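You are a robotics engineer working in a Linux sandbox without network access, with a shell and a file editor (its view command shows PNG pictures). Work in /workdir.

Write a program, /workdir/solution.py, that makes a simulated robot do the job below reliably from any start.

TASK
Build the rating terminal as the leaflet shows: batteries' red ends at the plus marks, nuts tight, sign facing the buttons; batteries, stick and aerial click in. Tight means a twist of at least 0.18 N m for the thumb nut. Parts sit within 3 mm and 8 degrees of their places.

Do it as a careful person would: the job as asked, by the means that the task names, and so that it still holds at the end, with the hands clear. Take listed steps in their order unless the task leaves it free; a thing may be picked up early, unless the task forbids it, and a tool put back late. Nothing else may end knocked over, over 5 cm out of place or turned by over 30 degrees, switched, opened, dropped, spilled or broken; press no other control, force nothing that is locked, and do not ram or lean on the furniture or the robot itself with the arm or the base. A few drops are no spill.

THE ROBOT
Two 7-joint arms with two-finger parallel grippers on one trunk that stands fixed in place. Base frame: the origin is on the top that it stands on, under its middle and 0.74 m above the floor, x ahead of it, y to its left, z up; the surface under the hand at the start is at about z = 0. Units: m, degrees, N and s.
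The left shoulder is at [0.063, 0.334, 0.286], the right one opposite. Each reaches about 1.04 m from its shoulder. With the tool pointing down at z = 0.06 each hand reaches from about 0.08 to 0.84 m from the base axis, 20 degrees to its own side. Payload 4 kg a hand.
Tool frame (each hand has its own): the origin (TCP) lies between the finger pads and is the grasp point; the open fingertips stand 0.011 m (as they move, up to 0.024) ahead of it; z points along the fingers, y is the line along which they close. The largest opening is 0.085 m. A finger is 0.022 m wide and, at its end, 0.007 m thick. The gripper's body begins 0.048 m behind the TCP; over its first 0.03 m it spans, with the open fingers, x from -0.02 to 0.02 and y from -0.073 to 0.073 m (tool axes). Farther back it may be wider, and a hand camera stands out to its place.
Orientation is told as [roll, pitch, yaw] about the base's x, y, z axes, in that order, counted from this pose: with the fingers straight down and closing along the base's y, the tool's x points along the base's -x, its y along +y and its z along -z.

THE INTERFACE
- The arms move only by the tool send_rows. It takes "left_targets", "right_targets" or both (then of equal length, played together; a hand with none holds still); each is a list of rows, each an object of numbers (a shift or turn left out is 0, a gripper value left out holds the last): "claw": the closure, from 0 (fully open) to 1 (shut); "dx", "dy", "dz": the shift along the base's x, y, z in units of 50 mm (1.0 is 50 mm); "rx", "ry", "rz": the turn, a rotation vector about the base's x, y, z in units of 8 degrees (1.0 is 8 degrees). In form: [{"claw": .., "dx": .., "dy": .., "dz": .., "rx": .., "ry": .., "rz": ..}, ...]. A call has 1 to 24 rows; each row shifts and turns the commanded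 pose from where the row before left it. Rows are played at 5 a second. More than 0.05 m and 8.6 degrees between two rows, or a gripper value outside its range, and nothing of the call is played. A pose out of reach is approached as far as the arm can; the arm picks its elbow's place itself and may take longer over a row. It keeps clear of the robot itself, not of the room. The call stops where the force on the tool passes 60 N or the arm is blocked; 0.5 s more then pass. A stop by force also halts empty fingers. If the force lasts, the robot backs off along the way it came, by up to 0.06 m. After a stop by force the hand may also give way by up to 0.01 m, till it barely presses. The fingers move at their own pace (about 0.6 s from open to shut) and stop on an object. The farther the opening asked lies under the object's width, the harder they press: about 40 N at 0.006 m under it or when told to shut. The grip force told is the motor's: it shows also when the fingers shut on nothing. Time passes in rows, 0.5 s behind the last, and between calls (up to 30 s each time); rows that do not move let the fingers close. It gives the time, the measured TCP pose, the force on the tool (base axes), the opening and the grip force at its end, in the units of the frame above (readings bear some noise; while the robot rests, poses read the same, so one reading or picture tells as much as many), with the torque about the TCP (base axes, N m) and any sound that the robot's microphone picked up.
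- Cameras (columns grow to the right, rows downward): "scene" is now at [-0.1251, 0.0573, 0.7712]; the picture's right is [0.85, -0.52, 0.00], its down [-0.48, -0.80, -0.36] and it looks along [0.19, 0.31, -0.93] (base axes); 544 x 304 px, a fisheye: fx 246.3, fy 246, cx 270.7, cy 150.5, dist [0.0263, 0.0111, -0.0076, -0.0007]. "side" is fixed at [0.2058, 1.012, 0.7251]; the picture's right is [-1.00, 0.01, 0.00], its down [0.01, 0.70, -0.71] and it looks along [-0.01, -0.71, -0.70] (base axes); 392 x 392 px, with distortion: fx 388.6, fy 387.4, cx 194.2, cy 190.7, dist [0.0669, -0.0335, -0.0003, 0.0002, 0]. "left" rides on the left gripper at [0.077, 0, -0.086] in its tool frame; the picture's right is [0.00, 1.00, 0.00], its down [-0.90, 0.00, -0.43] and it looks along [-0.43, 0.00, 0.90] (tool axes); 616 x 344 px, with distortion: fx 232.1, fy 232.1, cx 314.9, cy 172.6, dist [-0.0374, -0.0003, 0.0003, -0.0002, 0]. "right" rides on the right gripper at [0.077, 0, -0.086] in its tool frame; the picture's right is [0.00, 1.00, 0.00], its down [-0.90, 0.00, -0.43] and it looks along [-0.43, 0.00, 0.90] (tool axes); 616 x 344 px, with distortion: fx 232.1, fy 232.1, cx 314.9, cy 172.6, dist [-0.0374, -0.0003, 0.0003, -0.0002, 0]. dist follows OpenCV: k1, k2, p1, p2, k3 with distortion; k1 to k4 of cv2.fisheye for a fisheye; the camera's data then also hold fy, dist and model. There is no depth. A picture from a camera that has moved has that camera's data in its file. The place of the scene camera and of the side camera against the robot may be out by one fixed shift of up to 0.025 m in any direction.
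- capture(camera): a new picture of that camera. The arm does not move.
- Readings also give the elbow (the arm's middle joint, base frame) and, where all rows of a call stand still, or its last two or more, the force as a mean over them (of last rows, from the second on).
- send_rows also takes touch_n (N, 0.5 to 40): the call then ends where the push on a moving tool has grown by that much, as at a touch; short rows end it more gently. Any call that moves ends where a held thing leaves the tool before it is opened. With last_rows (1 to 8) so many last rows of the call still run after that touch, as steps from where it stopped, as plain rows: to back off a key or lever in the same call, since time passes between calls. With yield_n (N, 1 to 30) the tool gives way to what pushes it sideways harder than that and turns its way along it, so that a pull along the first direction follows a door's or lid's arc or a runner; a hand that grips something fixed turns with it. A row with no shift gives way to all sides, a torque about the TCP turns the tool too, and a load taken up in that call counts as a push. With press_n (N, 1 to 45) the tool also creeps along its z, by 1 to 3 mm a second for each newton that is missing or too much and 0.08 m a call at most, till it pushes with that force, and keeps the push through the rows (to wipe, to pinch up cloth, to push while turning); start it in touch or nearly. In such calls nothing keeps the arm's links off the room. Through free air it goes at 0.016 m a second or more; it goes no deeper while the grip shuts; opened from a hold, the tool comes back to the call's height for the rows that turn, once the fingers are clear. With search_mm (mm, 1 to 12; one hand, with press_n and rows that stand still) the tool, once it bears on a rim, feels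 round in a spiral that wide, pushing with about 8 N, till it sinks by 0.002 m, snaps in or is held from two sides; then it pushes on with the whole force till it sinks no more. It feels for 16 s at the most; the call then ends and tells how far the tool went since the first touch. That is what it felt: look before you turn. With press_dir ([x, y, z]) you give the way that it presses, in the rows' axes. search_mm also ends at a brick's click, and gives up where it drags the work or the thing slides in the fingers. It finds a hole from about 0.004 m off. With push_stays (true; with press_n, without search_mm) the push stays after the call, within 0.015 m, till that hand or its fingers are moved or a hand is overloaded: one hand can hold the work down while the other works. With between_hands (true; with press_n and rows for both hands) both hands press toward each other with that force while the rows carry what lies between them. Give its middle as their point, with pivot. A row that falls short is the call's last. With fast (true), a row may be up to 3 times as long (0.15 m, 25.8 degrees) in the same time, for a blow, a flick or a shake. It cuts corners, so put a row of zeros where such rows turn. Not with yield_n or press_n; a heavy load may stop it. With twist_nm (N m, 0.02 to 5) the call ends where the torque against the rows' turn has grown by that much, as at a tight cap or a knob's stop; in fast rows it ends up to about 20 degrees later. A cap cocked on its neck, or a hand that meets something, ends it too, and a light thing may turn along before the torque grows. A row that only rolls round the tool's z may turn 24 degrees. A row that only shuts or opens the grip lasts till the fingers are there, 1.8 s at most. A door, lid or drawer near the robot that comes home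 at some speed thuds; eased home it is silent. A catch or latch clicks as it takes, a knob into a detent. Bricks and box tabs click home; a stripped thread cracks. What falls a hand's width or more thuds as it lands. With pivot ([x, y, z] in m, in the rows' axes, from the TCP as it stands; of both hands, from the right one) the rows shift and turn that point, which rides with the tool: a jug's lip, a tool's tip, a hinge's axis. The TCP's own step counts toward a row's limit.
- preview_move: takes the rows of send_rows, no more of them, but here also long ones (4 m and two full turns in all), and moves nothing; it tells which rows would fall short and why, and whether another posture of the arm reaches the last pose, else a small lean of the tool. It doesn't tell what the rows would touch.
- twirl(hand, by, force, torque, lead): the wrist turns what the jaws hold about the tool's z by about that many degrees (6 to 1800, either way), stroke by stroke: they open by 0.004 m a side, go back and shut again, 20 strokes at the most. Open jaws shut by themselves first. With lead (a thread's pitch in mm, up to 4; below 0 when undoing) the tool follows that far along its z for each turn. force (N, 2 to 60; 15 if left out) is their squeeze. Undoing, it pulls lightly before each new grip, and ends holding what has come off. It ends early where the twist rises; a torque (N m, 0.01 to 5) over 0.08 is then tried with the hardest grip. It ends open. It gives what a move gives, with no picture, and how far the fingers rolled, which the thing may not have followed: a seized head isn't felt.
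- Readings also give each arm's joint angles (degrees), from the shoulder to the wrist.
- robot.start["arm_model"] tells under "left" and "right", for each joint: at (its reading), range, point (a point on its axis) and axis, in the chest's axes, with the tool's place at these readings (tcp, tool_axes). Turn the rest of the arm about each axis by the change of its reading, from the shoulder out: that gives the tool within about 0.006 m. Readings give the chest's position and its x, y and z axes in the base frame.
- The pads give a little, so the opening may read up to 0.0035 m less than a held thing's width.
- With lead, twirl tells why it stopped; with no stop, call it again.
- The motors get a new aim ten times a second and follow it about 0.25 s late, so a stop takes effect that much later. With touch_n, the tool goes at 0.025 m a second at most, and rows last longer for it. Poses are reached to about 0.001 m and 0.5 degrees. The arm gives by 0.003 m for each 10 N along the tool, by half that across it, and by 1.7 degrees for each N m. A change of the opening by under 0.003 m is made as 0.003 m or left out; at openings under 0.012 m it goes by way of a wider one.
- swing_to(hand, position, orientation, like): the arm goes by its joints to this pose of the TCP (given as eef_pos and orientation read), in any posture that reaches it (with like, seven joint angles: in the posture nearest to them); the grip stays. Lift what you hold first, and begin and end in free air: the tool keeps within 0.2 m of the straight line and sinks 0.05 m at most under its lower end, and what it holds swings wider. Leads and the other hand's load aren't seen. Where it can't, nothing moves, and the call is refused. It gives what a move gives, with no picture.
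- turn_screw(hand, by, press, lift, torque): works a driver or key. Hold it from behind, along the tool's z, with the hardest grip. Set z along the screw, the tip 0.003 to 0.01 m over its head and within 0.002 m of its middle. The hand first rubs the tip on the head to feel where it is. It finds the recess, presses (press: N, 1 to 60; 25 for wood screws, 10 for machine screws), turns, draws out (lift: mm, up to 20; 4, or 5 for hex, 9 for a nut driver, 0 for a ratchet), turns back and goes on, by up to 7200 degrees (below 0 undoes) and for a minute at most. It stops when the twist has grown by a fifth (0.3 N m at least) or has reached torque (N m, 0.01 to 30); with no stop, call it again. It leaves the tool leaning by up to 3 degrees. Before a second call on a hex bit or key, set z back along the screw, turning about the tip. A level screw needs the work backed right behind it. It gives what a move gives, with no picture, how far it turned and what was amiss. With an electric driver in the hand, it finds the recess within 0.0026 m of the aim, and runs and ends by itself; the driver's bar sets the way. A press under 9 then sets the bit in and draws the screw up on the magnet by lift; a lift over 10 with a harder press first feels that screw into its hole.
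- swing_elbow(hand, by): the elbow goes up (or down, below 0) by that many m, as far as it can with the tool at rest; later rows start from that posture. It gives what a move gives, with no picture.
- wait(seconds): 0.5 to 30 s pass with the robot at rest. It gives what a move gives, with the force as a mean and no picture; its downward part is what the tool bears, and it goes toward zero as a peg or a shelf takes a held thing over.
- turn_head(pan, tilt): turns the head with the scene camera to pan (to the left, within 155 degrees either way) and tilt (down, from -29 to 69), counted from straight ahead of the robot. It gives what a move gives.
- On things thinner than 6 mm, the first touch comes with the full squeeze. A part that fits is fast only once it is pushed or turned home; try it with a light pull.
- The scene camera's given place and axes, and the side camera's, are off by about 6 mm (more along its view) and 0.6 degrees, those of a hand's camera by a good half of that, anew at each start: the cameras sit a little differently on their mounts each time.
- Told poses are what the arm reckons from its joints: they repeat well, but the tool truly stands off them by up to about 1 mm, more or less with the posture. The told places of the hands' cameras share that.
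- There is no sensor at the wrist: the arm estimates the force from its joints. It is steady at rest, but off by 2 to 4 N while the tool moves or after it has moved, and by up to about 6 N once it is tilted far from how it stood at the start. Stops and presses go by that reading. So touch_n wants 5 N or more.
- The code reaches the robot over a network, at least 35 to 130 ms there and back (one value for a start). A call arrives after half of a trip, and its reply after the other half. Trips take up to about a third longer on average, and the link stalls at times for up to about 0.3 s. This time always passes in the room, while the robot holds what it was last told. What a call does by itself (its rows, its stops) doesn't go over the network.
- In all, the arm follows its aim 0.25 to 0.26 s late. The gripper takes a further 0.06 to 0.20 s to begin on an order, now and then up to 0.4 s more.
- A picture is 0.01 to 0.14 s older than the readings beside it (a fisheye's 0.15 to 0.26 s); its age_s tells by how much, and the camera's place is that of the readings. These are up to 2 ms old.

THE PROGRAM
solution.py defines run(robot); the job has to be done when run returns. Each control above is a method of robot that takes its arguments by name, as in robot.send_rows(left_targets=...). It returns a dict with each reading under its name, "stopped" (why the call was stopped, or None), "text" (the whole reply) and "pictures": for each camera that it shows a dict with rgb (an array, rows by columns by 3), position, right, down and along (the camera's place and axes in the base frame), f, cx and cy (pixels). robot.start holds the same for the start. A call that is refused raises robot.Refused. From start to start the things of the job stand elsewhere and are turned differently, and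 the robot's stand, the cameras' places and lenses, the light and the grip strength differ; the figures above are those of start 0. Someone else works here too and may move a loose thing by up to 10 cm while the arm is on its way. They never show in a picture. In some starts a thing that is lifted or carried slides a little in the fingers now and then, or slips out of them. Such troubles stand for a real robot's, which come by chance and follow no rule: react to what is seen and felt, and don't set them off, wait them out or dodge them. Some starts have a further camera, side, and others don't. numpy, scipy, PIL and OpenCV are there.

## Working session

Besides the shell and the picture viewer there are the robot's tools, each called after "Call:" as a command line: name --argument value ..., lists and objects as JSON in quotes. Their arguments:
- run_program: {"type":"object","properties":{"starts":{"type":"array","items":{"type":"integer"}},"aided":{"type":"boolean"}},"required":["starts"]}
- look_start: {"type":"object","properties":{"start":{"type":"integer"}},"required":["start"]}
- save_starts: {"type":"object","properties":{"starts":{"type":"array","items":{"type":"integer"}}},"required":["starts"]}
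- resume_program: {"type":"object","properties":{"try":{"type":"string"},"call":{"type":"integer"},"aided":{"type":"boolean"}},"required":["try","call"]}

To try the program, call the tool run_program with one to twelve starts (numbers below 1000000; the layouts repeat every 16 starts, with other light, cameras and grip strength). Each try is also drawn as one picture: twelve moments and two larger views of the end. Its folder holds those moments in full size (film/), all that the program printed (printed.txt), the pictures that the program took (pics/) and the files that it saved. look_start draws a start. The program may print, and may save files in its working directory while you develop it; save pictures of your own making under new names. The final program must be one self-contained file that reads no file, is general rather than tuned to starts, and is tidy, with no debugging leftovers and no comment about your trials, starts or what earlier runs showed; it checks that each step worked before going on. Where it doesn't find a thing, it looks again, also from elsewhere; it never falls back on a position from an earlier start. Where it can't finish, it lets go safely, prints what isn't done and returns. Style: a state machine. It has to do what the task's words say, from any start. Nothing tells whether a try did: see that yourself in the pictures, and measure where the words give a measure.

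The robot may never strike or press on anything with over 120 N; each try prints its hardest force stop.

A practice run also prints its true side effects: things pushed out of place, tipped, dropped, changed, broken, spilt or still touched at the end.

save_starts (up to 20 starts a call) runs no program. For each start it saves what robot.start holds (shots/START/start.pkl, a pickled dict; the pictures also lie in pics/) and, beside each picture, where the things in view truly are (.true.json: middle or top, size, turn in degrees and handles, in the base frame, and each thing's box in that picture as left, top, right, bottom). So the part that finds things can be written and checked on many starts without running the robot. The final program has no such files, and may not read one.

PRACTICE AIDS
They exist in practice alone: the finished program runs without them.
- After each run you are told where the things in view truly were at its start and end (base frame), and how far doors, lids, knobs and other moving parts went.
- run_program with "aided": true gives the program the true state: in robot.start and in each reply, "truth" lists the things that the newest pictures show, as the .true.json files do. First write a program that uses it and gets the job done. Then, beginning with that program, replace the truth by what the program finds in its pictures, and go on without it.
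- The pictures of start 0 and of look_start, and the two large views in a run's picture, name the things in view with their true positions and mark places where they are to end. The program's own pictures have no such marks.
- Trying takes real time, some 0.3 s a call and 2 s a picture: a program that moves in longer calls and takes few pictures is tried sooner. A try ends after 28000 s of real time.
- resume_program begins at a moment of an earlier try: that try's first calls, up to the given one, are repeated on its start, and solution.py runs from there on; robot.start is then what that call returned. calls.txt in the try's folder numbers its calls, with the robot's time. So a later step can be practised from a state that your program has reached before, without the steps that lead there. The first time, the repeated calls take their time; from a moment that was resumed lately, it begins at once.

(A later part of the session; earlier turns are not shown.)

```bash
cd /workdir; cat src/40_job.py | sed -n 420,600p
```

```text
                return
        raise Setback("the thumb nut does not come off")

    def bring(self):
        """Carries the part to just above its seat, or above a resting place."""
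        view = self.look()
        self.see_held(view, ASKEW)
        self.part.pose = view.tool @ self.held
        self.move = self.plan()
        self.goal = self.move.goal
        self.go(self.placing(self.part.kind.depth + 0.025), [self.placing(0)])
        return self.align if np.allclose(self.goal, self.seat(self.part)) else self.set_down

    def set_down(self):
        self.part.tries += 1
        self.see_held(self.look(), ASKEW)
        self.arm.line(self.placing(0.018))
        self.arm.feel(self.placing(-8 * MM), 2 * MM, 6)
        self.let_go(self.move.place.opening)
        return self.choose

    def align(self):
        """Lines the part up with its seat, both seen in the same picture."""
        thing = self.part
        for height in (9 * MM, 3 * MM, 3 * MM):
            view = self.look()
            self.see_held(view, ASKEW)
            if self.misfits >= 3:
                raise Setback(f"the {thing.name} sits badly in the hand")
            others = self.bodies(thing, thing.guide) + [(thing.shape, view.tool @ self.held)]
            self.goal = self.see_case([view], thing.guide, others) @ thing.seat
            pose = self.placing(thing.kind.depth + height)
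            aside = length((pose - self.arm.aim)[:2, 3])
            if aside > 4 * MM:
                self.arm.line(moved(pose, max(0, self.arm.aim[2, 3] - pose[2, 3]) * EZ))
            self.arm.line(pose, 8 * MM)
            if height < 5 * MM and aside < MM:
                break
        return self.insert

    def insert(self):
        """Lowers the part into its seat, feeling for the way in where it bears on the rim."""
        arm, thing, kind = self.arm, self.part, self.part.kind
        arm.clicked = False
        arm.feel(self.placing(-4 * MM), 1.5 * MM, 6)
        if self.short() > kind.depth - 2.2 * MM and kind is not BATTERY_KIND:
            arm.press(10, 3, search_mm=4)
        if kind.clicks:
            arm.press_to_click()
        arm.ease()
        strayed = length((arm.pose - self.placing(0))[:2, 3]) > 5 * MM
        if not arm.clicked and (strayed or not -5 * MM < self.short() < kind.depth - 2.2 * MM):
            self.misfits += 1
            if kind is STICK_KIND and self.misfits == 2:
                thing.seat = thing.seat @ turn(EZ, 180)
            raise Setback(f"the {thing.name} did not go in")
        return self.tighten if kind.screws else self.release

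    def push_home(self):
        """Presses a part that stands in its seat the rest of the way, with the shut fingertips on its top."""
        thing, arm = self.part, self.arm
        seated = np.r_[thing.centre[:2], carry(self.seat(thing), thing.shape.corners)[:, 2].max() + fingertip(0)]
        arm.grip(0)
        if not self.go_to_any([pointing(seated + 0.04 * EZ, yaw) for yaw in range(0, 360, 30)]):
            raise NoWay(f"the top of the {thing.name} is out of reach")
        arm.clicked = False
        touched = arm.feel(moved(arm.aim, -0.044 * EZ), 2 * MM, 6)
        if touched:
            arm.press_to_click()
        down = touched and abs(arm.pose[2, 3] - seated[2]) < 1.5 * MM
        arm.line(moved(arm.aim, HOVER * EZ), 0.02)
        if not (arm.clicked or down):
            raise Stuck(f"the {thing.name} does not click in")
        return self.accept(thing)

    def tighten(self):
        """Runs the nut down its stud, and turns it on until it bears the twist."""
        arm, nut, width = self.arm, self.part, self.move.hold.width
        nut.pose, self.held = arm.pose @ self.held, None
        arm.grip(width + 9 * MM)
        height = self.goal[2, 3] + (THREAD_TURNS * THREAD_PITCH - 3) * MM + fingertip(width)
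        arm.line(pointing((*nut.centre[:2], height), heading(arm.pose)[0]))
        turns = 0
        for _ in range(6):
            rolled, stopped = arm.twirl(360 * np.clip(THREAD_TURNS + 0.3 - turns, 0.6, 2.5), THREAD_PITCH, 1.4 * TIGHT)
            turns += rolled / 360
            if stopped:
                break
        if not stopped or turns < THREAD_TURNS - 2 or not any(arm.wrench(5) > 1.7 * TIGHT for _ in range(8)):
            raise Setback("the thumb nut did not get tight")
        self.accept(nut)
        arm.untangle(self.parking(arm))
        return self.choose

    def let_go(self, opening):
        self.part.pose, self.held = self.arm.pose @ self.held, None
        self.arm.grip(opening)
        self.arm.line(backed(self.arm.aim, HOVER), 0.02)

    def release(self):
        """Lets go, and looks whether the part sits in its place."""
        thing = self.part
        self.let_go(self.move.place.opening)
        if thing.kind.clicks:
            return self.accept(thing) if self.arm.clicked else self.approach
        self.views = [self.look()]
        if not self.checked(thing):
            raise Setback(f"the {thing.name} is not in its place")
        return self.accept(thing)

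    def inspect(self):
        """Looks from the front whether the parts that only rest in their seats are still there."""
        self.look_over(carry(self.case.pose, (0, -0.06, 0.03)), 0.17)
        for thing in self.unfastened():
            thing.inspected = True
            if not self.checked(thing):
                thing.lose()
        return self.choose

    # ---- the states: setbacks and the end

    def recover(self):
        """Gets the hand clear after a setback, and takes the work up again."""
        arm, thing = self.arm, self.part
        arm.ease()
        if self.held is not None:
            arm.take(self.robot.wait(seconds=1))
            if not self.holding():
                thing.pose, thing.last_seen, self.held = None, arm.pose[:3, 3], None
                arm.grip(arm.width + 8 * MM)
        if arm.pose[2, 3] < 0.16:
            arm.play(between(arm.aim, backed(arm.aim, 0.04), 0.01))
        if isinstance(self.failed, NoWay):
            with contextlib.suppress(self.robot.Refused):
                arm.untangle(self.parking(arm))
        if thing is None:
            return self.survey
        if self.case.last_seen is not None:
            return self.find_case
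        return self.choose if self.held is None else self.bring

    def find_case(self):
        """Looks for the case around where it was, by its face plate once that is on."""
        self.look_over(self.case.last_seen, 0.22)
        guide = next((thing for thing in self.parts if thing.fitted and thing.kind is PLATE_KIND), self.case)
        loose = [(thing.shape, thing.pose) for thing in self.things
                 if thing.pose is not None and not thing.fitted and thing not in (self.case, self.part)]
        pose = guide.finder.find(Evidence(self.views, self.furniture + loose), self.table) if self.views else None
        if pose is None:
            raise Setback("the case was not found")
        self.set_case(pose)
        self.case.last_seen = None
        return self.choose if self.held is None else self.bring

    def finish(self):
        """Puts down what is still held, takes the hands clear and tells what is not done."""
        with contextlib.suppress(Setback, self.robot.Refused):
            if self.held is not None:
                self.arm.feel(moved(self.arm.aim, -self.arm.aim[2, 3] * EZ), 5 * MM, 6)
                self.let_go(self.arm.width + 8 * MM)
            for arm in (self.arm, self.other(self.arm)):
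                self.park(arm)
        undone = [thing.name for thing in self.parts if not thing.fitted]
        print(f"Not done: {', '.join(undone)} ({self.failed})." if undone else "The terminal is built.")

    def step(self, state):
        try:
            return state()
        except (Setback, self.robot.Refused) as setback:
            self.failed, thing = setback, self.part or self.case
            thing.tries += 1
            return self.recover if thing.tries <= PATIENCE else self.finish


def run(robot):
    job = Job(robot)
    state = job.rise
    while state is not None:
        state = job.step(state)
```

```bash
cd /workdir; cat src/20_vision.py src/25_finding.py
```

```text
# --------------------------------------------------------------------------- pictures

HUES = {"red": (0, 15, 0.5), "orange": (27, 12, 0.66), "yellow": (53, 13, 0.64), "green": (124, 39, 0.2),
        "teal": (182, 19, 0.4), "blue": (223, 17, 0.38), "purple": (280, 28, 0.35)}  # hue, spread, least saturation


def ramp(x, middle, spread):
    return np.clip(0.5 + (x - middle) / (2 * spread), 0, 1)


def evened(rgb):
    """The picture with the colour cast and the exposure that make the table's wood look as usual."""
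    hue, saturation, value = np.moveaxis(cv2.cvtColor(rgb[::4, ::4].copy(), cv2.COLOR_RGB2HSV), -1, 0)
    wood = rgb[::4, ::4][(hue > 20) & (hue < 55) & (saturation > 0.22) & (saturation < 0.6) & (value > 70)]
    if len(wood) < 400:
        return rgb
    gains = (WOOD / np.median(wood, 0)).astype(np.float32)
    return rgb * gains.mean() * (gains / gains.mean()) ** 0.7


def tones(rgb):
    """For each tone, how much of it each pixel has (0 to 1)."""
    hue, saturation, value = np.moveaxis(cv2.cvtColor(rgb, cv2.COLOR_RGB2HSV), -1, 0)
    chroma = saturation * value
    despite_sheen = saturation + np.maximum(chroma - 95, 0) / 250
    shares = {name: ramp(-np.abs(wrap(hue - middle)), -spread, 3) * ramp(despite_sheen, least, 0.07) * ramp(chroma, 75 * least + 6, 8)
              for name, (middle, spread, least) in HUES.items()}
    shares["wood"] = ramp(-np.abs(hue - 38), -24, 4) * ramp(saturation, 0.2, 0.07)
    plain = ramp(-chroma, -42, 10)
    around = cv2.morphologyEx(value, cv2.MORPH_CLOSE, np.ones((61, 61), np.uint8))
    shares["black"] = plain * ramp(-value / np.clip(around, 80, 150), -0.6, 0.15)
    shares["white"] = ramp(-saturation, -0.22, 0.07) * ramp(value, 172, 22)
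    shares["grey"] = (1 - shares["wood"]) * (1 - shares["white"]) * (1 - shares["green"])
    shares["any"] = 1 - shares["wood"]
    return shares


class View:
    """A hand camera's picture, with the tool's pose and the grip's opening at that moment."""

    def __init__(self, picture, mount, width, offset=(0, 0, 0)):
        self.rgb = picture["rgb"].astype(np.float32)
        self.f = np.array([picture["f"], picture.get("fy", picture["f"])])
        self.centre = np.array([picture["cx"], picture["cy"]])
        self.dist = np.r_[picture.get("dist", []), np.zeros(5)][:5]
        told = np.column_stack([picture["right"], picture["down"], picture["along"]])
        self.told = frame(Rotation.from_matrix(told).as_matrix(), picture["position"]) @ inverse(NOMINAL_MOUNT)
        self.mount, self.width, self.offset = mount, width, offset
        self.fingers, self.other_arm = finger_shape(width), []

    def tones(self):
        return tones(evened(cv2.GaussianBlur(self.rgb, (0, 0), 0.7)))

    @property
    def tool(self):
        return moved(self.told, self.offset)

    @property
    def hiding(self):
        return [(self.fingers, self.tool)] + self.other_arm

    @property
    def camera(self):
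        return self.tool @ self.mount

    @property
    def eye(self):
        return self.camera[:3, 3]

    def warp(self, xy):
        k1, k2, p1, p2, k3 = self.dist
        x, y = xy[..., 0], xy[..., 1]
        rr = np.minimum(x * x + y * y, 4.0)
        gain = 1 + rr * (k1 + rr * (k2 + rr * k3))
        return np.stack([x * gain + 2 * p1 * x * y + p2 * (rr + 2 * x * x),
                         y * gain + p1 * (rr + 2 * y * y) + 2 * p2 * x * y], -1)

    def project(self, points):
        q = carry(inverse(self.camera), points)
        pixels = self.warp(q[..., :2] / np.maximum(q[..., 2:], 1e-4)) * self.f + self.centre
        return np.where(q[..., 2:] > 0.01, pixels, -1e3)

    def rays(self, pixels):
        target = (np.asarray(pixels, float) - self.centre) / self.f
        xy = target.copy()
        for _ in range(7):
            xy += target - self.warp(xy)
        return unit(np.concatenate([xy, np.ones_like(xy[..., :1])], -1)) @ self.camera[:3, :3].T

    def on_plane(self, pixels, z):
        rays = self.rays(pixels)
        return self.eye + rays * ((z - self.eye[2]) / np.minimum(rays[..., 2:], -1e-3))

    def inside(self, pixels, margin):
        return np.all((pixels > margin) & (pixels < np.array(self.rgb.shape[1::-1]) - 1 - margin), -1)

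    def sample(self, pixels):
        pixels = np.asarray(pixels, np.float32)
        return cv2.remap(self.rgb, pixels[..., 0], pixels[..., 1], cv2.INTER_CUBIC, borderMode=cv2.BORDER_REPLICATE)


def unshaded(colours, paints):
    """Rows of colours with most of the light and shade of each row's paint taken out."""
    return colours - 0.8 * (colours * paints[:, None]).sum(2, keepdims=True) * paints[:, None]


class Edges:
    """The edges of a body that a view should show, and where the picture has them."""

    BESIDE = np.array([-2.2, -0.6, 0.6, 2.2])

    def __init__(self, view, shape, T, others):
        self.view, self.shape = view, shape
        eye = carry(inverse(T), view.eye)
        spacing = 2.0 ** np.round(np.log2(length(eye - shape.middle) * shape.reach ** 0.33 * 0.032))
        points, tangents = shape.outline(eye, spacing)
        world = carry(T, points)
        pixels = view.project(world)
        along = view.project(world + 1e-4 * tangents @ T[:3, :3].T) - pixels
        sight = lengths(world - view.eye)
        keep = np.flatnonzero(view.inside(pixels, 4) & (lengths(along) * sight > 0.25e-4 * view.f[0]))
        bodies = [(shape, T)] + others
        keep = keep[cast(bodies, view.eye, unit(world[keep] - view.eye))[0] > sight[keep] - 0.4 * MM]
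        normals = unit(along[keep]) @ np.array([[0, 1.0], [-1, 0]])
        beside = pixels[keep, None] + self.BESIDE[:, None] * normals[:, None]
        _, colours, owners = cast(bodies, view.eye, view.rays(beside.reshape(-1, 2)))
        colours, owners = colours.reshape(-1, 4, 3), owners.reshape(-1, 4)
        own = (owners == 0) & (shape.reach < 0.06)
        crease = own.all(1) & (lengths(unit(colours[:, 1]) - unit(colours[:, 2])) < 1e-3)
        vivid = np.ptp(colours, axis=2) * own * ~crease[:, None]
        paints = unit(colours[np.arange(len(keep)), vivid.argmax(1)]) * (vivid.max(1, keepdims=True) > 50)
        colours = unshaded(colours, paints)
        colours[crease] *= 250 / lengths(colours[crease]).max(1)[:, None, None]
        step = colours[:, 2] - colours[:, 1]
        clutter = lengths(colours[:, 0] - colours[:, 1]) + lengths(colours[:, 3] - colours[:, 2])
        unsure = np.isin(owners, unseen(bodies)).any(1)
        good = (lengths(step) > 25) & (clutter < 0.4 * lengths(step)) & ~unsure
        self.index = keep[good]
        self.points, self.normals, self.step, self.paints = points[self.index], normals[good], step[good], paints[good]
        self.crease = crease[good, None]
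        self.found, self.strength = np.zeros((len(self.points), 2)), np.zeros(len(self.points))

    def seek(self, T, span):
        """Looks up to span pixels to either side of each edge for the matching step in colour."""
        if not len(self.points):
            return
        offsets = np.arange(-span - 2.5, span + 2.6, 0.5)
        pixels = self.view.project(carry(T, self.points))
        line = pixels[:, None] + offsets[:, None] * self.normals[:, None]
        along = 0.8 * self.normals[:, None, ::-1] * (1, -1)
        profile = unshaded((self.view.sample(line - along) + self.view.sample(line + along)) / 2, self.paints)
        slope = gaussian_filter1d(profile, 1.3, axis=1, order=1)[:, 3:-3] * 2
        offsets, size = offsets[3:-3], lengths(slope)
        agree = np.clip(0.35 + np.einsum("nkc,nc->nk", slope, unit(self.step)) / (size + 1e-6), 0, 1)
        agree = np.where(self.crease, 1.0, agree)
        peak = np.zeros(size.shape, bool)
        peak[:, 1:-1] = (size[:, 1:-1] >= size[:, :-2]) & (size[:, 1:-1] > size[:, 2:])
        score = np.sqrt(np.where(self.crease, np.minimum(size, 12), size)) * agree * peak * np.exp(-0.5 * (offsets / (0.9 * span)) ** 2)
        rows, best = np.arange(len(size)), np.clip(score.argmax(1), 1, size.shape[1] - 2)
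        a, b, c = (size[rows, best + k] for k in (-1, 0, 1))
        offset = offsets[best] + 0.25 * np.clip((a - c) / np.minimum(a - 2 * b + c, -1e-6), -1, 1)
        self.found = pixels + offset[:, None] * self.normals
        self.strength = np.clip((b - 2.0) / 10.0, 0, 1) * agree[rows, best] * (score[rows, best] > 0)

    def misses(self, T):
        return ((self.view.project(carry(T, self.points)) - self.found) * self.normals).sum(1)

    def slopes(self, T, about):
        """How the misses change as the body is twisted in the frame `about`."""
        world = carry(T, self.points)
        base = self.view.project(world)
        pull = np.stack([((self.view.project(world + 1e-6 * axis) - base) * self.normals).sum(1) / 1e-6
                         for axis in about[:3, :3].T], 1)
        return np.hstack([pull, np.cross(carry(inverse(about), world), pull)])

    def equations(self, T, slopes, span, tool_slack):
        """Normal equations [H | g] of the misses, allowing for the told tool pose and the body's seeming size to be a little off."""
        misses = self.misses(T)
        weights = self.strength * np.maximum(1 - (misses / (0.6 * span + 0.3)) ** 2, 0) ** 2
        of_tool = self.slopes(T, self.view.tool)
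        sight = (carry(T, self.shape.middle) - self.view.eye) @ self.view.tool[:3, :3]
        J = np.column_stack([of_tool * tool_slack, of_tool[:, :3] @ sight * MM / self.shape.reach, slopes, misses])
        G = J.T @ (J * weights[:, None])
        return (G[7:, 7:] - G[7:, :7] @ np.linalg.solve(G[:7, :7] + np.eye(7), G[:7, 7:]))[:-1]

    def tally(self, T):
        """The weight of the edges that were found in their place, and that of all."""
        weights = np.minimum(lengths(self.step), 120) / 120
        near = np.clip(1.6 - np.abs(self.misses(T)), 0, 1) * np.minimum(3 * self.strength, 1)
        return np.array([weights @ near, weights.sum()])


def slack(mm, degrees):
    """Standard deviations of a twist: mm along and degrees about x, y and z."""
    return np.r_[np.broadcast_to(mm, 3) * MM, np.radians(np.broadcast_to(degrees, 3))]


TOOL_SLACK, NO_SLACK = slack(0.25, 0.035), slack(1e-3, 1e-4)


def fit(views, shape, T, others, leeway, spans, about=None, expected=None):
    """Refines a body's pose by its edges; gives the pose and the share of its edges that match.

    leeway is how far it may be from the expected pose, in the frame `about` (the base's axes
    at its middle by default); spans are the search widths in pixels, pass by pass.
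    """
    expected = T if expected is None else expected
    about = frame(None, carry(expected, shape.middle)) if about is None else about
    tool_slack = TOOL_SLACK if len(views) > 1 else NO_SLACK
    for number, span in enumerate(spans):
        if number % 3 == 0:
            matches = [Edges(view, shape, T, others + view.hiding) for view in views]
        system = np.zeros((6, 7))
        for edges in matches:
            edges.seek(T, span)
            system += edges.equations(T, edges.slopes(T, about), span, tool_slack)
        strayed = to_twist(inverse(about) @ T @ inverse(expected) @ about)
        step = -np.linalg.solve(system[:, :6] + np.diag(leeway ** -2.0), system[:, 6] + strayed / leeway ** 2)
        T = about @ from_twist(step) @ inverse(about) @ T
    found, wanted = sum(edges.tally(T) for edges in matches)
    return T, found / (wanted + 3)


def refit(views, shape, T, others, leeway, about=None):
    """Like fit, but where that matches badly it also starts from around the expected pose."""
    about = frame(None, carry(T, shape.middle)) if about is None else about
    spans = (6, 5, 4, 3, 3, 2, 2, 1.5)
    pose, quality = fit(views, shape, T, others, leeway, spans, about)
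    wide = np.diag(leeway)[leeway * np.r_[1, 1, 1, [shape.reach] * 3] > 0.9 * MM]
    for size, twist in itertools.product((1, -1, 2, -2, 3.5, -3.5), wide):
        if quality < 0.65:
            start = about @ from_twist(size * twist) @ inverse(about) @ T
            other, better = fit(views, shape, start, others, leeway, spans, about, T)
            if better > quality + 0.12:
                pose, quality = other, better
    return pose, quality


def fit_mount(views, shape, expected, others, mount):
    """Refines the camera's place on the hand by the edges of a body and of the fingers.

    Gives that place, the body's pose and the share of the edges that match.
    """
    prior = np.eye(12)
    prior[6:9, 9:] = np.cross(np.eye(3), mount[:3, 3]).T
    prior /= np.r_[slack((20, 20, 1.5), (0.1, 0.1, 20)), slack(4, 0.5)][:, None]
    T, about = expected, frame(None, expected[:3, 3])
    for span in (14, 12, 10, 9, 8, 7, 6, 5, 4, 4, 3, 3, 2, 2, 1.5, 1.5):
        system, tally = np.zeros((12, 13)), 0
        for view in views:
            view.mount = mount
            edges = Edges(view, shape, T, others + view.hiding)
            edges.seek(T, span)
            system += edges.equations(T, np.hstack([edges.slopes(T, about), -edges.slopes(T, view.tool)]), span, TOOL_SLACK)
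            fingers = Edges(view, finger_shape(view.width, matched=True), view.tool, [(shape, T)] + others)
            fingers.seek(view.tool, span)
            system[6:, 6:] += fingers.equations(view.tool, -fingers.slopes(view.tool, view.tool), span, slack(0.2, 0.3))
            tally += np.array([edges.tally(T), fingers.tally(view.tool)])
        strayed = np.r_[to_twist(inverse(about) @ T @ inverse(expected) @ about),
                        mount[:3, 3] - NOMINAL_MOUNT[:3, 3], to_twist(mount @ inverse(NOMINAL_MOUNT))[3:]]
        step = -np.linalg.solve(system[:, :12] + prior.T @ prior, system[:, 12] + prior.T @ (np.diag(prior) * strayed))
        T, mount = about @ from_twist(step[:6]) @ inverse(about) @ T, from_twist(step[6:]) @ mount
    return mount, T, (tally[:, 0] / (tally[:, 1] + 3)) @ (0.7, 0.3)


def calibrate(views, shape, T, others):
    """Like fit_mount, from places along the camera's view and, as long as that matches badly, from places beside it."""
    def better(start):
        return max(best, fit_mount(views, shape, T, others, start), key=lambda found: found[2])

    best = fit_mount(views, shape, T, others, NOMINAL_MOUNT)
    for axis, side in itertools.product((7 * EZ, 5 * EY, 5 * EX), SIDES):
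        if axis[2] or best[2] < 0.75:
            best = better(NOMINAL_MOUNT @ shift(*side * axis * MM))
    return better(best[0])


# --------------------------------------------------------------------------- finding things

CELL = 0.004
GRID = np.stack(np.meshgrid(np.arange(-0.06, 0.7, CELL), np.arange(-0.8, 1.12, CELL), [0.0], indexing="ij"), -1)[:, :, 0]


def lookup(image, pixels, outside):
    pixels = np.asarray(pixels, np.float32)
    return cv2.remap(image, pixels[..., 0], pixels[..., 1], cv2.INTER_LINEAR, borderValue=outside)


class Evidence:
    """What some views show beyond the bodies that are known already."""

    def __init__(self, views, known):
        self.views, self.known = views, known
        self.depths, self.expected, self.maps = [], [], {}
        for view in views:
            rows, columns = view.rgb.shape[:2]
            pixels = np.stack(np.meshgrid(np.arange(0.5, columns, 2), np.arange(0.5, rows, 2)), -1)
            bodies = known + view.hiding
            depth, colour, owner = cast(bodies, view.eye, view.rays(pixels.reshape(-1, 2)))
            depth[np.isin(owner, unseen(bodies))] = 0
            depth = cv2.erode(depth.reshape(pixels.shape[:2]).astype(np.float32), np.ones((2, 2), np.uint8))
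            self.depths.append(cv2.resize(depth, (columns, rows), interpolation=cv2.INTER_NEAREST))
            self.expected.append(tones(colour.reshape(*pixels.shape[:2], 3).astype(np.float32)))

    def map(self, tone):
        """For each view: 1 where it has the tone unexpectedly, -1 where it lacks it, 0 where that tells nothing."""
        if tone not in self.maps:
            self.maps[tone] = []
            for view, expected in zip(self.views, self.expected):
                usual = cv2.resize(cv2.dilate(expected[tone], np.ones((3, 3), np.uint8)), view.rgb.shape[1::-1])
                printed = 0.7 * view.tones["white"] if tone in HUES else 0
                self.maps[tone].append(np.minimum(2 * view.tones[tone] - 1 + printed, 1 - usual).astype(np.float32))
        return self.maps[tone]

    def ballots(self, points, tone):
        """For each view: whether it sees the points, and its vote (-1 to 1) for the tone there."""
        for view, depth, image in zip(self.views, self.depths, self.map(tone)):
            pixels = view.project(points)
            seen = lookup(depth, pixels, 0) > 0.985 * lengths(points - view.eye) - 2 * MM
            yield seen, lookup(image, pixels, 0) * seen

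    def votes(self, points, tone):
        """The sum of the views' votes for this tone at each point, and how many see the point."""
        seen, votes = zip(np.zeros((2, *points.shape[:-1])), *self.ballots(points, tone))
        return np.sum(votes, 0), np.sum(seen, 0)

    def plan(self, tone, z, where):
        """The votes for a tone over the table's grid at height z, within a mask."""
        rows, columns = (slice(hits.min(), hits.max() + 1) for hits in np.nonzero(where))
        total, count = self.votes(GRID[rows, columns] + z * EZ, tone)
        plan = np.zeros(where.shape, np.float32)
        plan[rows, columns] = total / (count + 0.5)
        return plan * where

    def backing(self, shape, poses):
        """For each pose of a small shape: how well (-1 to 1) the views show its paints, and by how many pixels."""
        total, whole = np.zeros((2, len(poses)))
        for tone, points, areas, shows in shape.tinted:
            world = points @ poses[:, :3, :3].transpose(0, 2, 1) + poses[:, None, :3, 3]
            for view, (seen, votes) in zip(self.views, self.ballots(world, tone)):
                eyes = np.einsum("nij,ni->nj", poses[:, :3, :3], view.eye - poses[:, :3, 3])
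                facing = np.maximum(eyes @ areas.T - (points * areas).sum(1), 0) * shows[(eyes @ BEARINGS.T).argmax(1)]
                pixels = facing * view.f[0] ** 2 / lengths(view.eye - world) ** 3
                total, whole = total + (pixels * votes).sum(1), whole + (pixels * seen).sum(1)
        return total / (whole + 20), total

    def cover(self, shape, T):
        """Like backing, for one pose but pixel by pixel."""
        total = whole = 0
        for index, view in enumerate(self.views):
            corners = view.project(carry(T, shape.corners))
            (u0, v0), (u1, v1) = np.clip([corners.min(0), corners.max(0) + 1], 0, view.rgb.shape[1::-1]).astype(int)
            u, v = (axis.ravel() for axis in np.meshgrid(np.arange(u0, u1), np.arange(v0, v1)))
            depth, colour, owner = cast([(shape, T)], view.eye, view.rays(np.c_[u, v]))
            seen = (owner == 0) & (self.depths[index][v, u] > 0.985 * depth - 2 * MM)
            for tone, *_ in shape.tinted:
                painted = seen & (lengths(unit(colour) - unit(PAINTS[tone])) < 1e-3)
                total, whole = total + self.map(tone)[index][v, u] @ painted, whole + painted.sum()
        return total / (whole + 20), total

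    def around(self, point, count=3):
        """The same, from the nearest views that have the point in plain sight."""
        sights = sorted((length(point - view.eye), index) for index, view in enumerate(self.views)
                        if lookup(self.depths[index], view.project(point[None, None]), 0) > 0 and view.inside(view.project(point), 12))
        part = copy.copy(self)
        part.views, part.depths, part.expected = ([items[index] for _, index in sights[:count]]
                                                  for items in (self.views, self.depths, self.expected))
        part.maps = {}
        return part


def table_ends(evidence):
    """How far along y the table's wood is seen to go, to the right and to the left."""
    total, count = evidence.votes(GRID[15:165:3], "any")
    bare = (total < 0).sum(0) > 0.15 * (count > 0).sum(0) + 1
    y = GRID[0, :, 1]
    return y[~bare & (y < -0.3)].max(initial=y[0]), y[~bare & (y > 0.65)].min(initial=y[-1])


def rectangles(plan, size, count):
    """The likeliest level poses (x, y, yaw up to a half turn) of a rectangle of votes that has others around it."""
    reach = int(np.hypot(*size) / 2 / CELL) + 6
    offsets = np.stack(np.meshgrid(*[np.arange(-reach, reach + 1) * CELL] * 2, [0.0], indexing="ij"), -1)[:, :, 0]
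    yaws, scores = np.arange(0, 180, 3.0), []
    for yaw in yaws:
        beyond = (np.abs(carry(turn(EZ, -yaw), offsets)[..., :2]) - np.divide(size, 2)).max(-1)
        inside, rim = ramp(-beyond, 0, CELL / 2), np.clip(-beyond / CELL, -1, 1) * (np.abs(beyond) < 4 * CELL)
        scores.append(cv2.filter2D(plan, -1, inside / inside.sum() / 2 + rim / np.abs(rim).sum(), borderType=cv2.BORDER_CONSTANT))
    scores = np.array(scores)
    for _ in range(count):
        k, i, j = np.unravel_index(scores.argmax(), scores.shape)
        if scores[k, i, j] > 0.35:
            yield level(*GRID[i, j], yaws[k])
        scores[np.abs(wrap(2 * (yaws - yaws[k]))) < 30, max(i - 5, 0):i + 6, max(j - 5, 0):j + 6] = 0


def find_leaflet(evidence, where):
    """The pose of the leaflet's stand, by the straight foot of its sheet."""
    plan = evidence.plan("any", 0, where & (GRID[..., 0] > 0.36))
    plan = np.clip(2.5 * plan + 1.1, -1, 1) * (np.abs(plan) > 0.01)
    for spot in rectangles(plan, (0.43, 0.044), 1):
        return spot if spot[0, 1] > 0 else spot @ turn(EZ, 180)
    return None


def levels(bodies, spot):
    """The heights that something could rest on around a spot."""
    eye = np.r_[spot[:2], 1.0]
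    points = np.concatenate([[spot], ring(spot, 0.012, 0.012)[0], ring(spot, 0.024, 0.024)[0]])
    rays = unit(points - eye)
    heights = np.round(1 + cast(bodies, eye, rays)[0] * rays[:, 2], 3)
    values, counts = np.unique(heights[heights < 0.06], return_counts=True)
    return values[np.argsort(-counts)[:2]] if len(values) else [0.0]


def resting(shape, attitude, spot, z):
    """The pose with this attitude that has the shape's brightest part over spot and its lowest point at z."""
    origin = np.r_[spot[:2], 0] - carry(attitude, shape.tinted[-1][1].mean(0))
    return moved(attitude, np.r_[origin[:2], z - carry(attitude, shape.corners)[:, 2].min()])


class Flat:
    """How a large flat thing is found: by its tone, at one of the heights, within a leeway.

    A thing whose pattern repeats along its length with some pitch is also tried one step to either side.
    """

    def __init__(self, shape, tone, heights, leeway, pitch=0):
        self.shape, self.tone, self.heights, self.leeway, self.steps = shape, tone, heights, leeway, sorted({-pitch, 0, pitch})

    def refine(self, evidence, pose):
        views = evidence.around(carry(pose, self.shape.middle)).views or evidence.views[-2:]
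        return max((fit(views, self.shape, pose @ shift(step, 0, 0), evidence.known, self.leeway, (8, 6, 5, 4, 3, 3, 2, 2, 1.5))
                    for step in self.steps), key=lambda found: found[1])

    def near(self, evidence, pose):
        """Its pose if it is about where it was, else None."""
        pose, quality = self.refine(evidence, pose)
        return pose if quality > 0.55 else None

    def find(self, evidence, where):
        """Its pose if it lies within the mask, else None."""
        best, pose = 0.4, None
        for spot in rectangles(evidence.plan(self.tone, self.heights[0] + 0.01, where), (self.shape.hi - self.shape.lo)[:2], 3):
            for z, flip in itertools.product(self.heights, (0, 180)):
                T, quality = self.refine(evidence, spot @ level(0, 0, z, flip))
                if quality > best:
                    best, pose = quality, T
            if best > 0.55:
                break
        return pose


class Small:
    """How a small painted thing is found.

    rests are the ways it can lie: (axis, degrees about it, how usual that is, mm that it sinks into a hole).
    """

    def __init__(self, shape, rests):
        self.shape = shape
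        upright_is_round = shape.round.all()
        ways = [(turn(EZ, yaw) @ turn(axis, degrees), usual, sum(sunk) * MM) for axis, degrees, usual, *sunk in rests
                for yaw in ([0] if upright_is_round and degrees % 180 == 0 else range(0, 360, 15))]
        self.attitudes, self.usual, self.sunk = (np.array(column) for column in zip(*ways))

    def guesses(self, evidence, spot):
        """The ways of lying near a spot that the views back best, and how usual they are."""
        heights = levels(evidence.known, spot)
        poses = np.array([resting(self.shape, attitude, spot, max(z - sunk, 0))
                          for z in heights for attitude, sunk in zip(self.attitudes, self.sunk)])
        usual = np.tile(self.usual, len(heights))
        for step, keep in ((6 * MM, 40), (3 * MM, 24), (1.5 * MM, 14), (0.8 * MM, 6)):
            moves = np.array([shift(x * step, y * step, 0) for x in (-1, 0, 1) for y in (-1, 0, 1)])
            tried = moves[None] @ poses[:, None]
            scores = evidence.backing(self.shape, tried.reshape(-1, 4, 4))[1].reshape(len(poses), -1)
            order = np.argsort(-scores.max(1) - np.abs(scores.max(1)) * (usual - 1))[:keep]
            poses, usual = tried[order, scores.argmax(1)[order]], usual[order]
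        return list(zip(poses, usual))

    def confirm(self, evidence, guesses):
        """The best of the guesses after refining them by their edges, and its merit (0 to 1)."""
        found = []
        for T, usual in guesses:
            if evidence.views and evidence.backing(self.shape, T[None])[0][0] > -0.2:
                T, quality = fit(evidence.views, self.shape, T, evidence.known, slack((4, 4, 1), (0.5, 0.5, 8)), (4, 3, 3, 2, 2, 1.5))
                share, pixels = evidence.cover(self.shape, T)
                found.append((usual * pixels * (0.5 + quality), (quality + share) / 2, T))
        _, merit, pose = max(found, key=lambda entry: entry[0], default=(0, 0, None))
        return pose, merit

    def at(self, evidence, spot, *more):
        evidence = evidence.around(spot)
        pose, merit = self.confirm(evidence, self.guesses(evidence, spot) + list(more))
        if pose is not None and merit < 0.7:
            leaning = fit(evidence.views, self.shape, pose, evidence.known, slack(4, 12), (5, 4, 4, 3, 3, 3, 2, 2, 1.5))[0]
            leaning, better = self.confirm(evidence, [(leaning, 1)])
            if better > merit + 0.08:
                return leaning, better
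        return pose, merit

    def near(self, evidence, pose):
        """Its pose if it is about where it was, else None."""
        pose, merit = self.at(evidence, carry(pose, self.shape.tinted[-1][1].mean(0)), (pose, 0.9))
        return pose if merit > 0.45 else None

    def find(self, evidence, where):
        """Its pose if it lies within the mask, else None."""
        tone, points = self.shape.tinted[-1][:2]
        size = max(2, int(np.ptp(points, axis=0).mean() * 0.7 / CELL))
        heights = (0.007, 0.02, 0.033, 0.046)
        plans = np.array([cv2.blur(evidence.plan(tone, z, where) - ~where, (size, size)) for z in heights])
        pose, best = None, 0.35
        for _ in range(6):
            k, i, j = np.unravel_index(plans.argmax(), plans.shape)
            if plans[k, i, j] <= 0 or best > 0.6:
                break
            plans[:, max(i - 4, 0):i + 5, max(j - 4, 0):j + 5] = -1
            T, merit = self.at(evidence, GRID[i, j] + heights[k] * EZ)
            if merit > best:
                pose, best = T, merit
        return pose


class Printed(Small):
    """How the sign is found: of the four poses that have the same outline, the one that has its stars where they show."""

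    STARS = np.array([(x, -2.1, z) for x in range(-26, 27, 2) for z in (62, 64, 66)]) * MM

    def stars(self, evidence, T):
        """How well (-1 to 1) the views show yellow on blue at the place of the stars; 0 if none shows that place."""
        points, votes = carry(T, self.STARS), []
        for view, (seen, _) in zip(evidence.views, evidence.ballots(points[None], "blue")):
            if seen.mean() > 0.6 and unit(points.mean(0) - view.eye) @ T[:3, 1] > 0.2:
                red, _, blue = view.sample(view.project(points[None]))[seen].T
                votes.append(np.clip(5 * np.percentile((red - blue) / (blue + 10), 80) + 1.2, -1, 1))
        return sum(votes) / (len(votes) + 0.1)

    def righted(self, evidence, pose):
        middle = frame(None, self.shape.middle)
        poses = [pose] + [pose @ middle @ turn(axis, 180) @ inverse(middle) for axis in (EZ, EY, EX)]
        return poses[np.argmax([self.stars(evidence, T) - 0.1 * rank - 2 * (T[2, 2] < -0.5) for rank, T in enumerate(poses)])]

    def confirm(self, evidence, guesses):
        pose, merit = super().confirm(evidence, guesses)
        return pose if pose is None else self.righted(evidence, pose), merit
```

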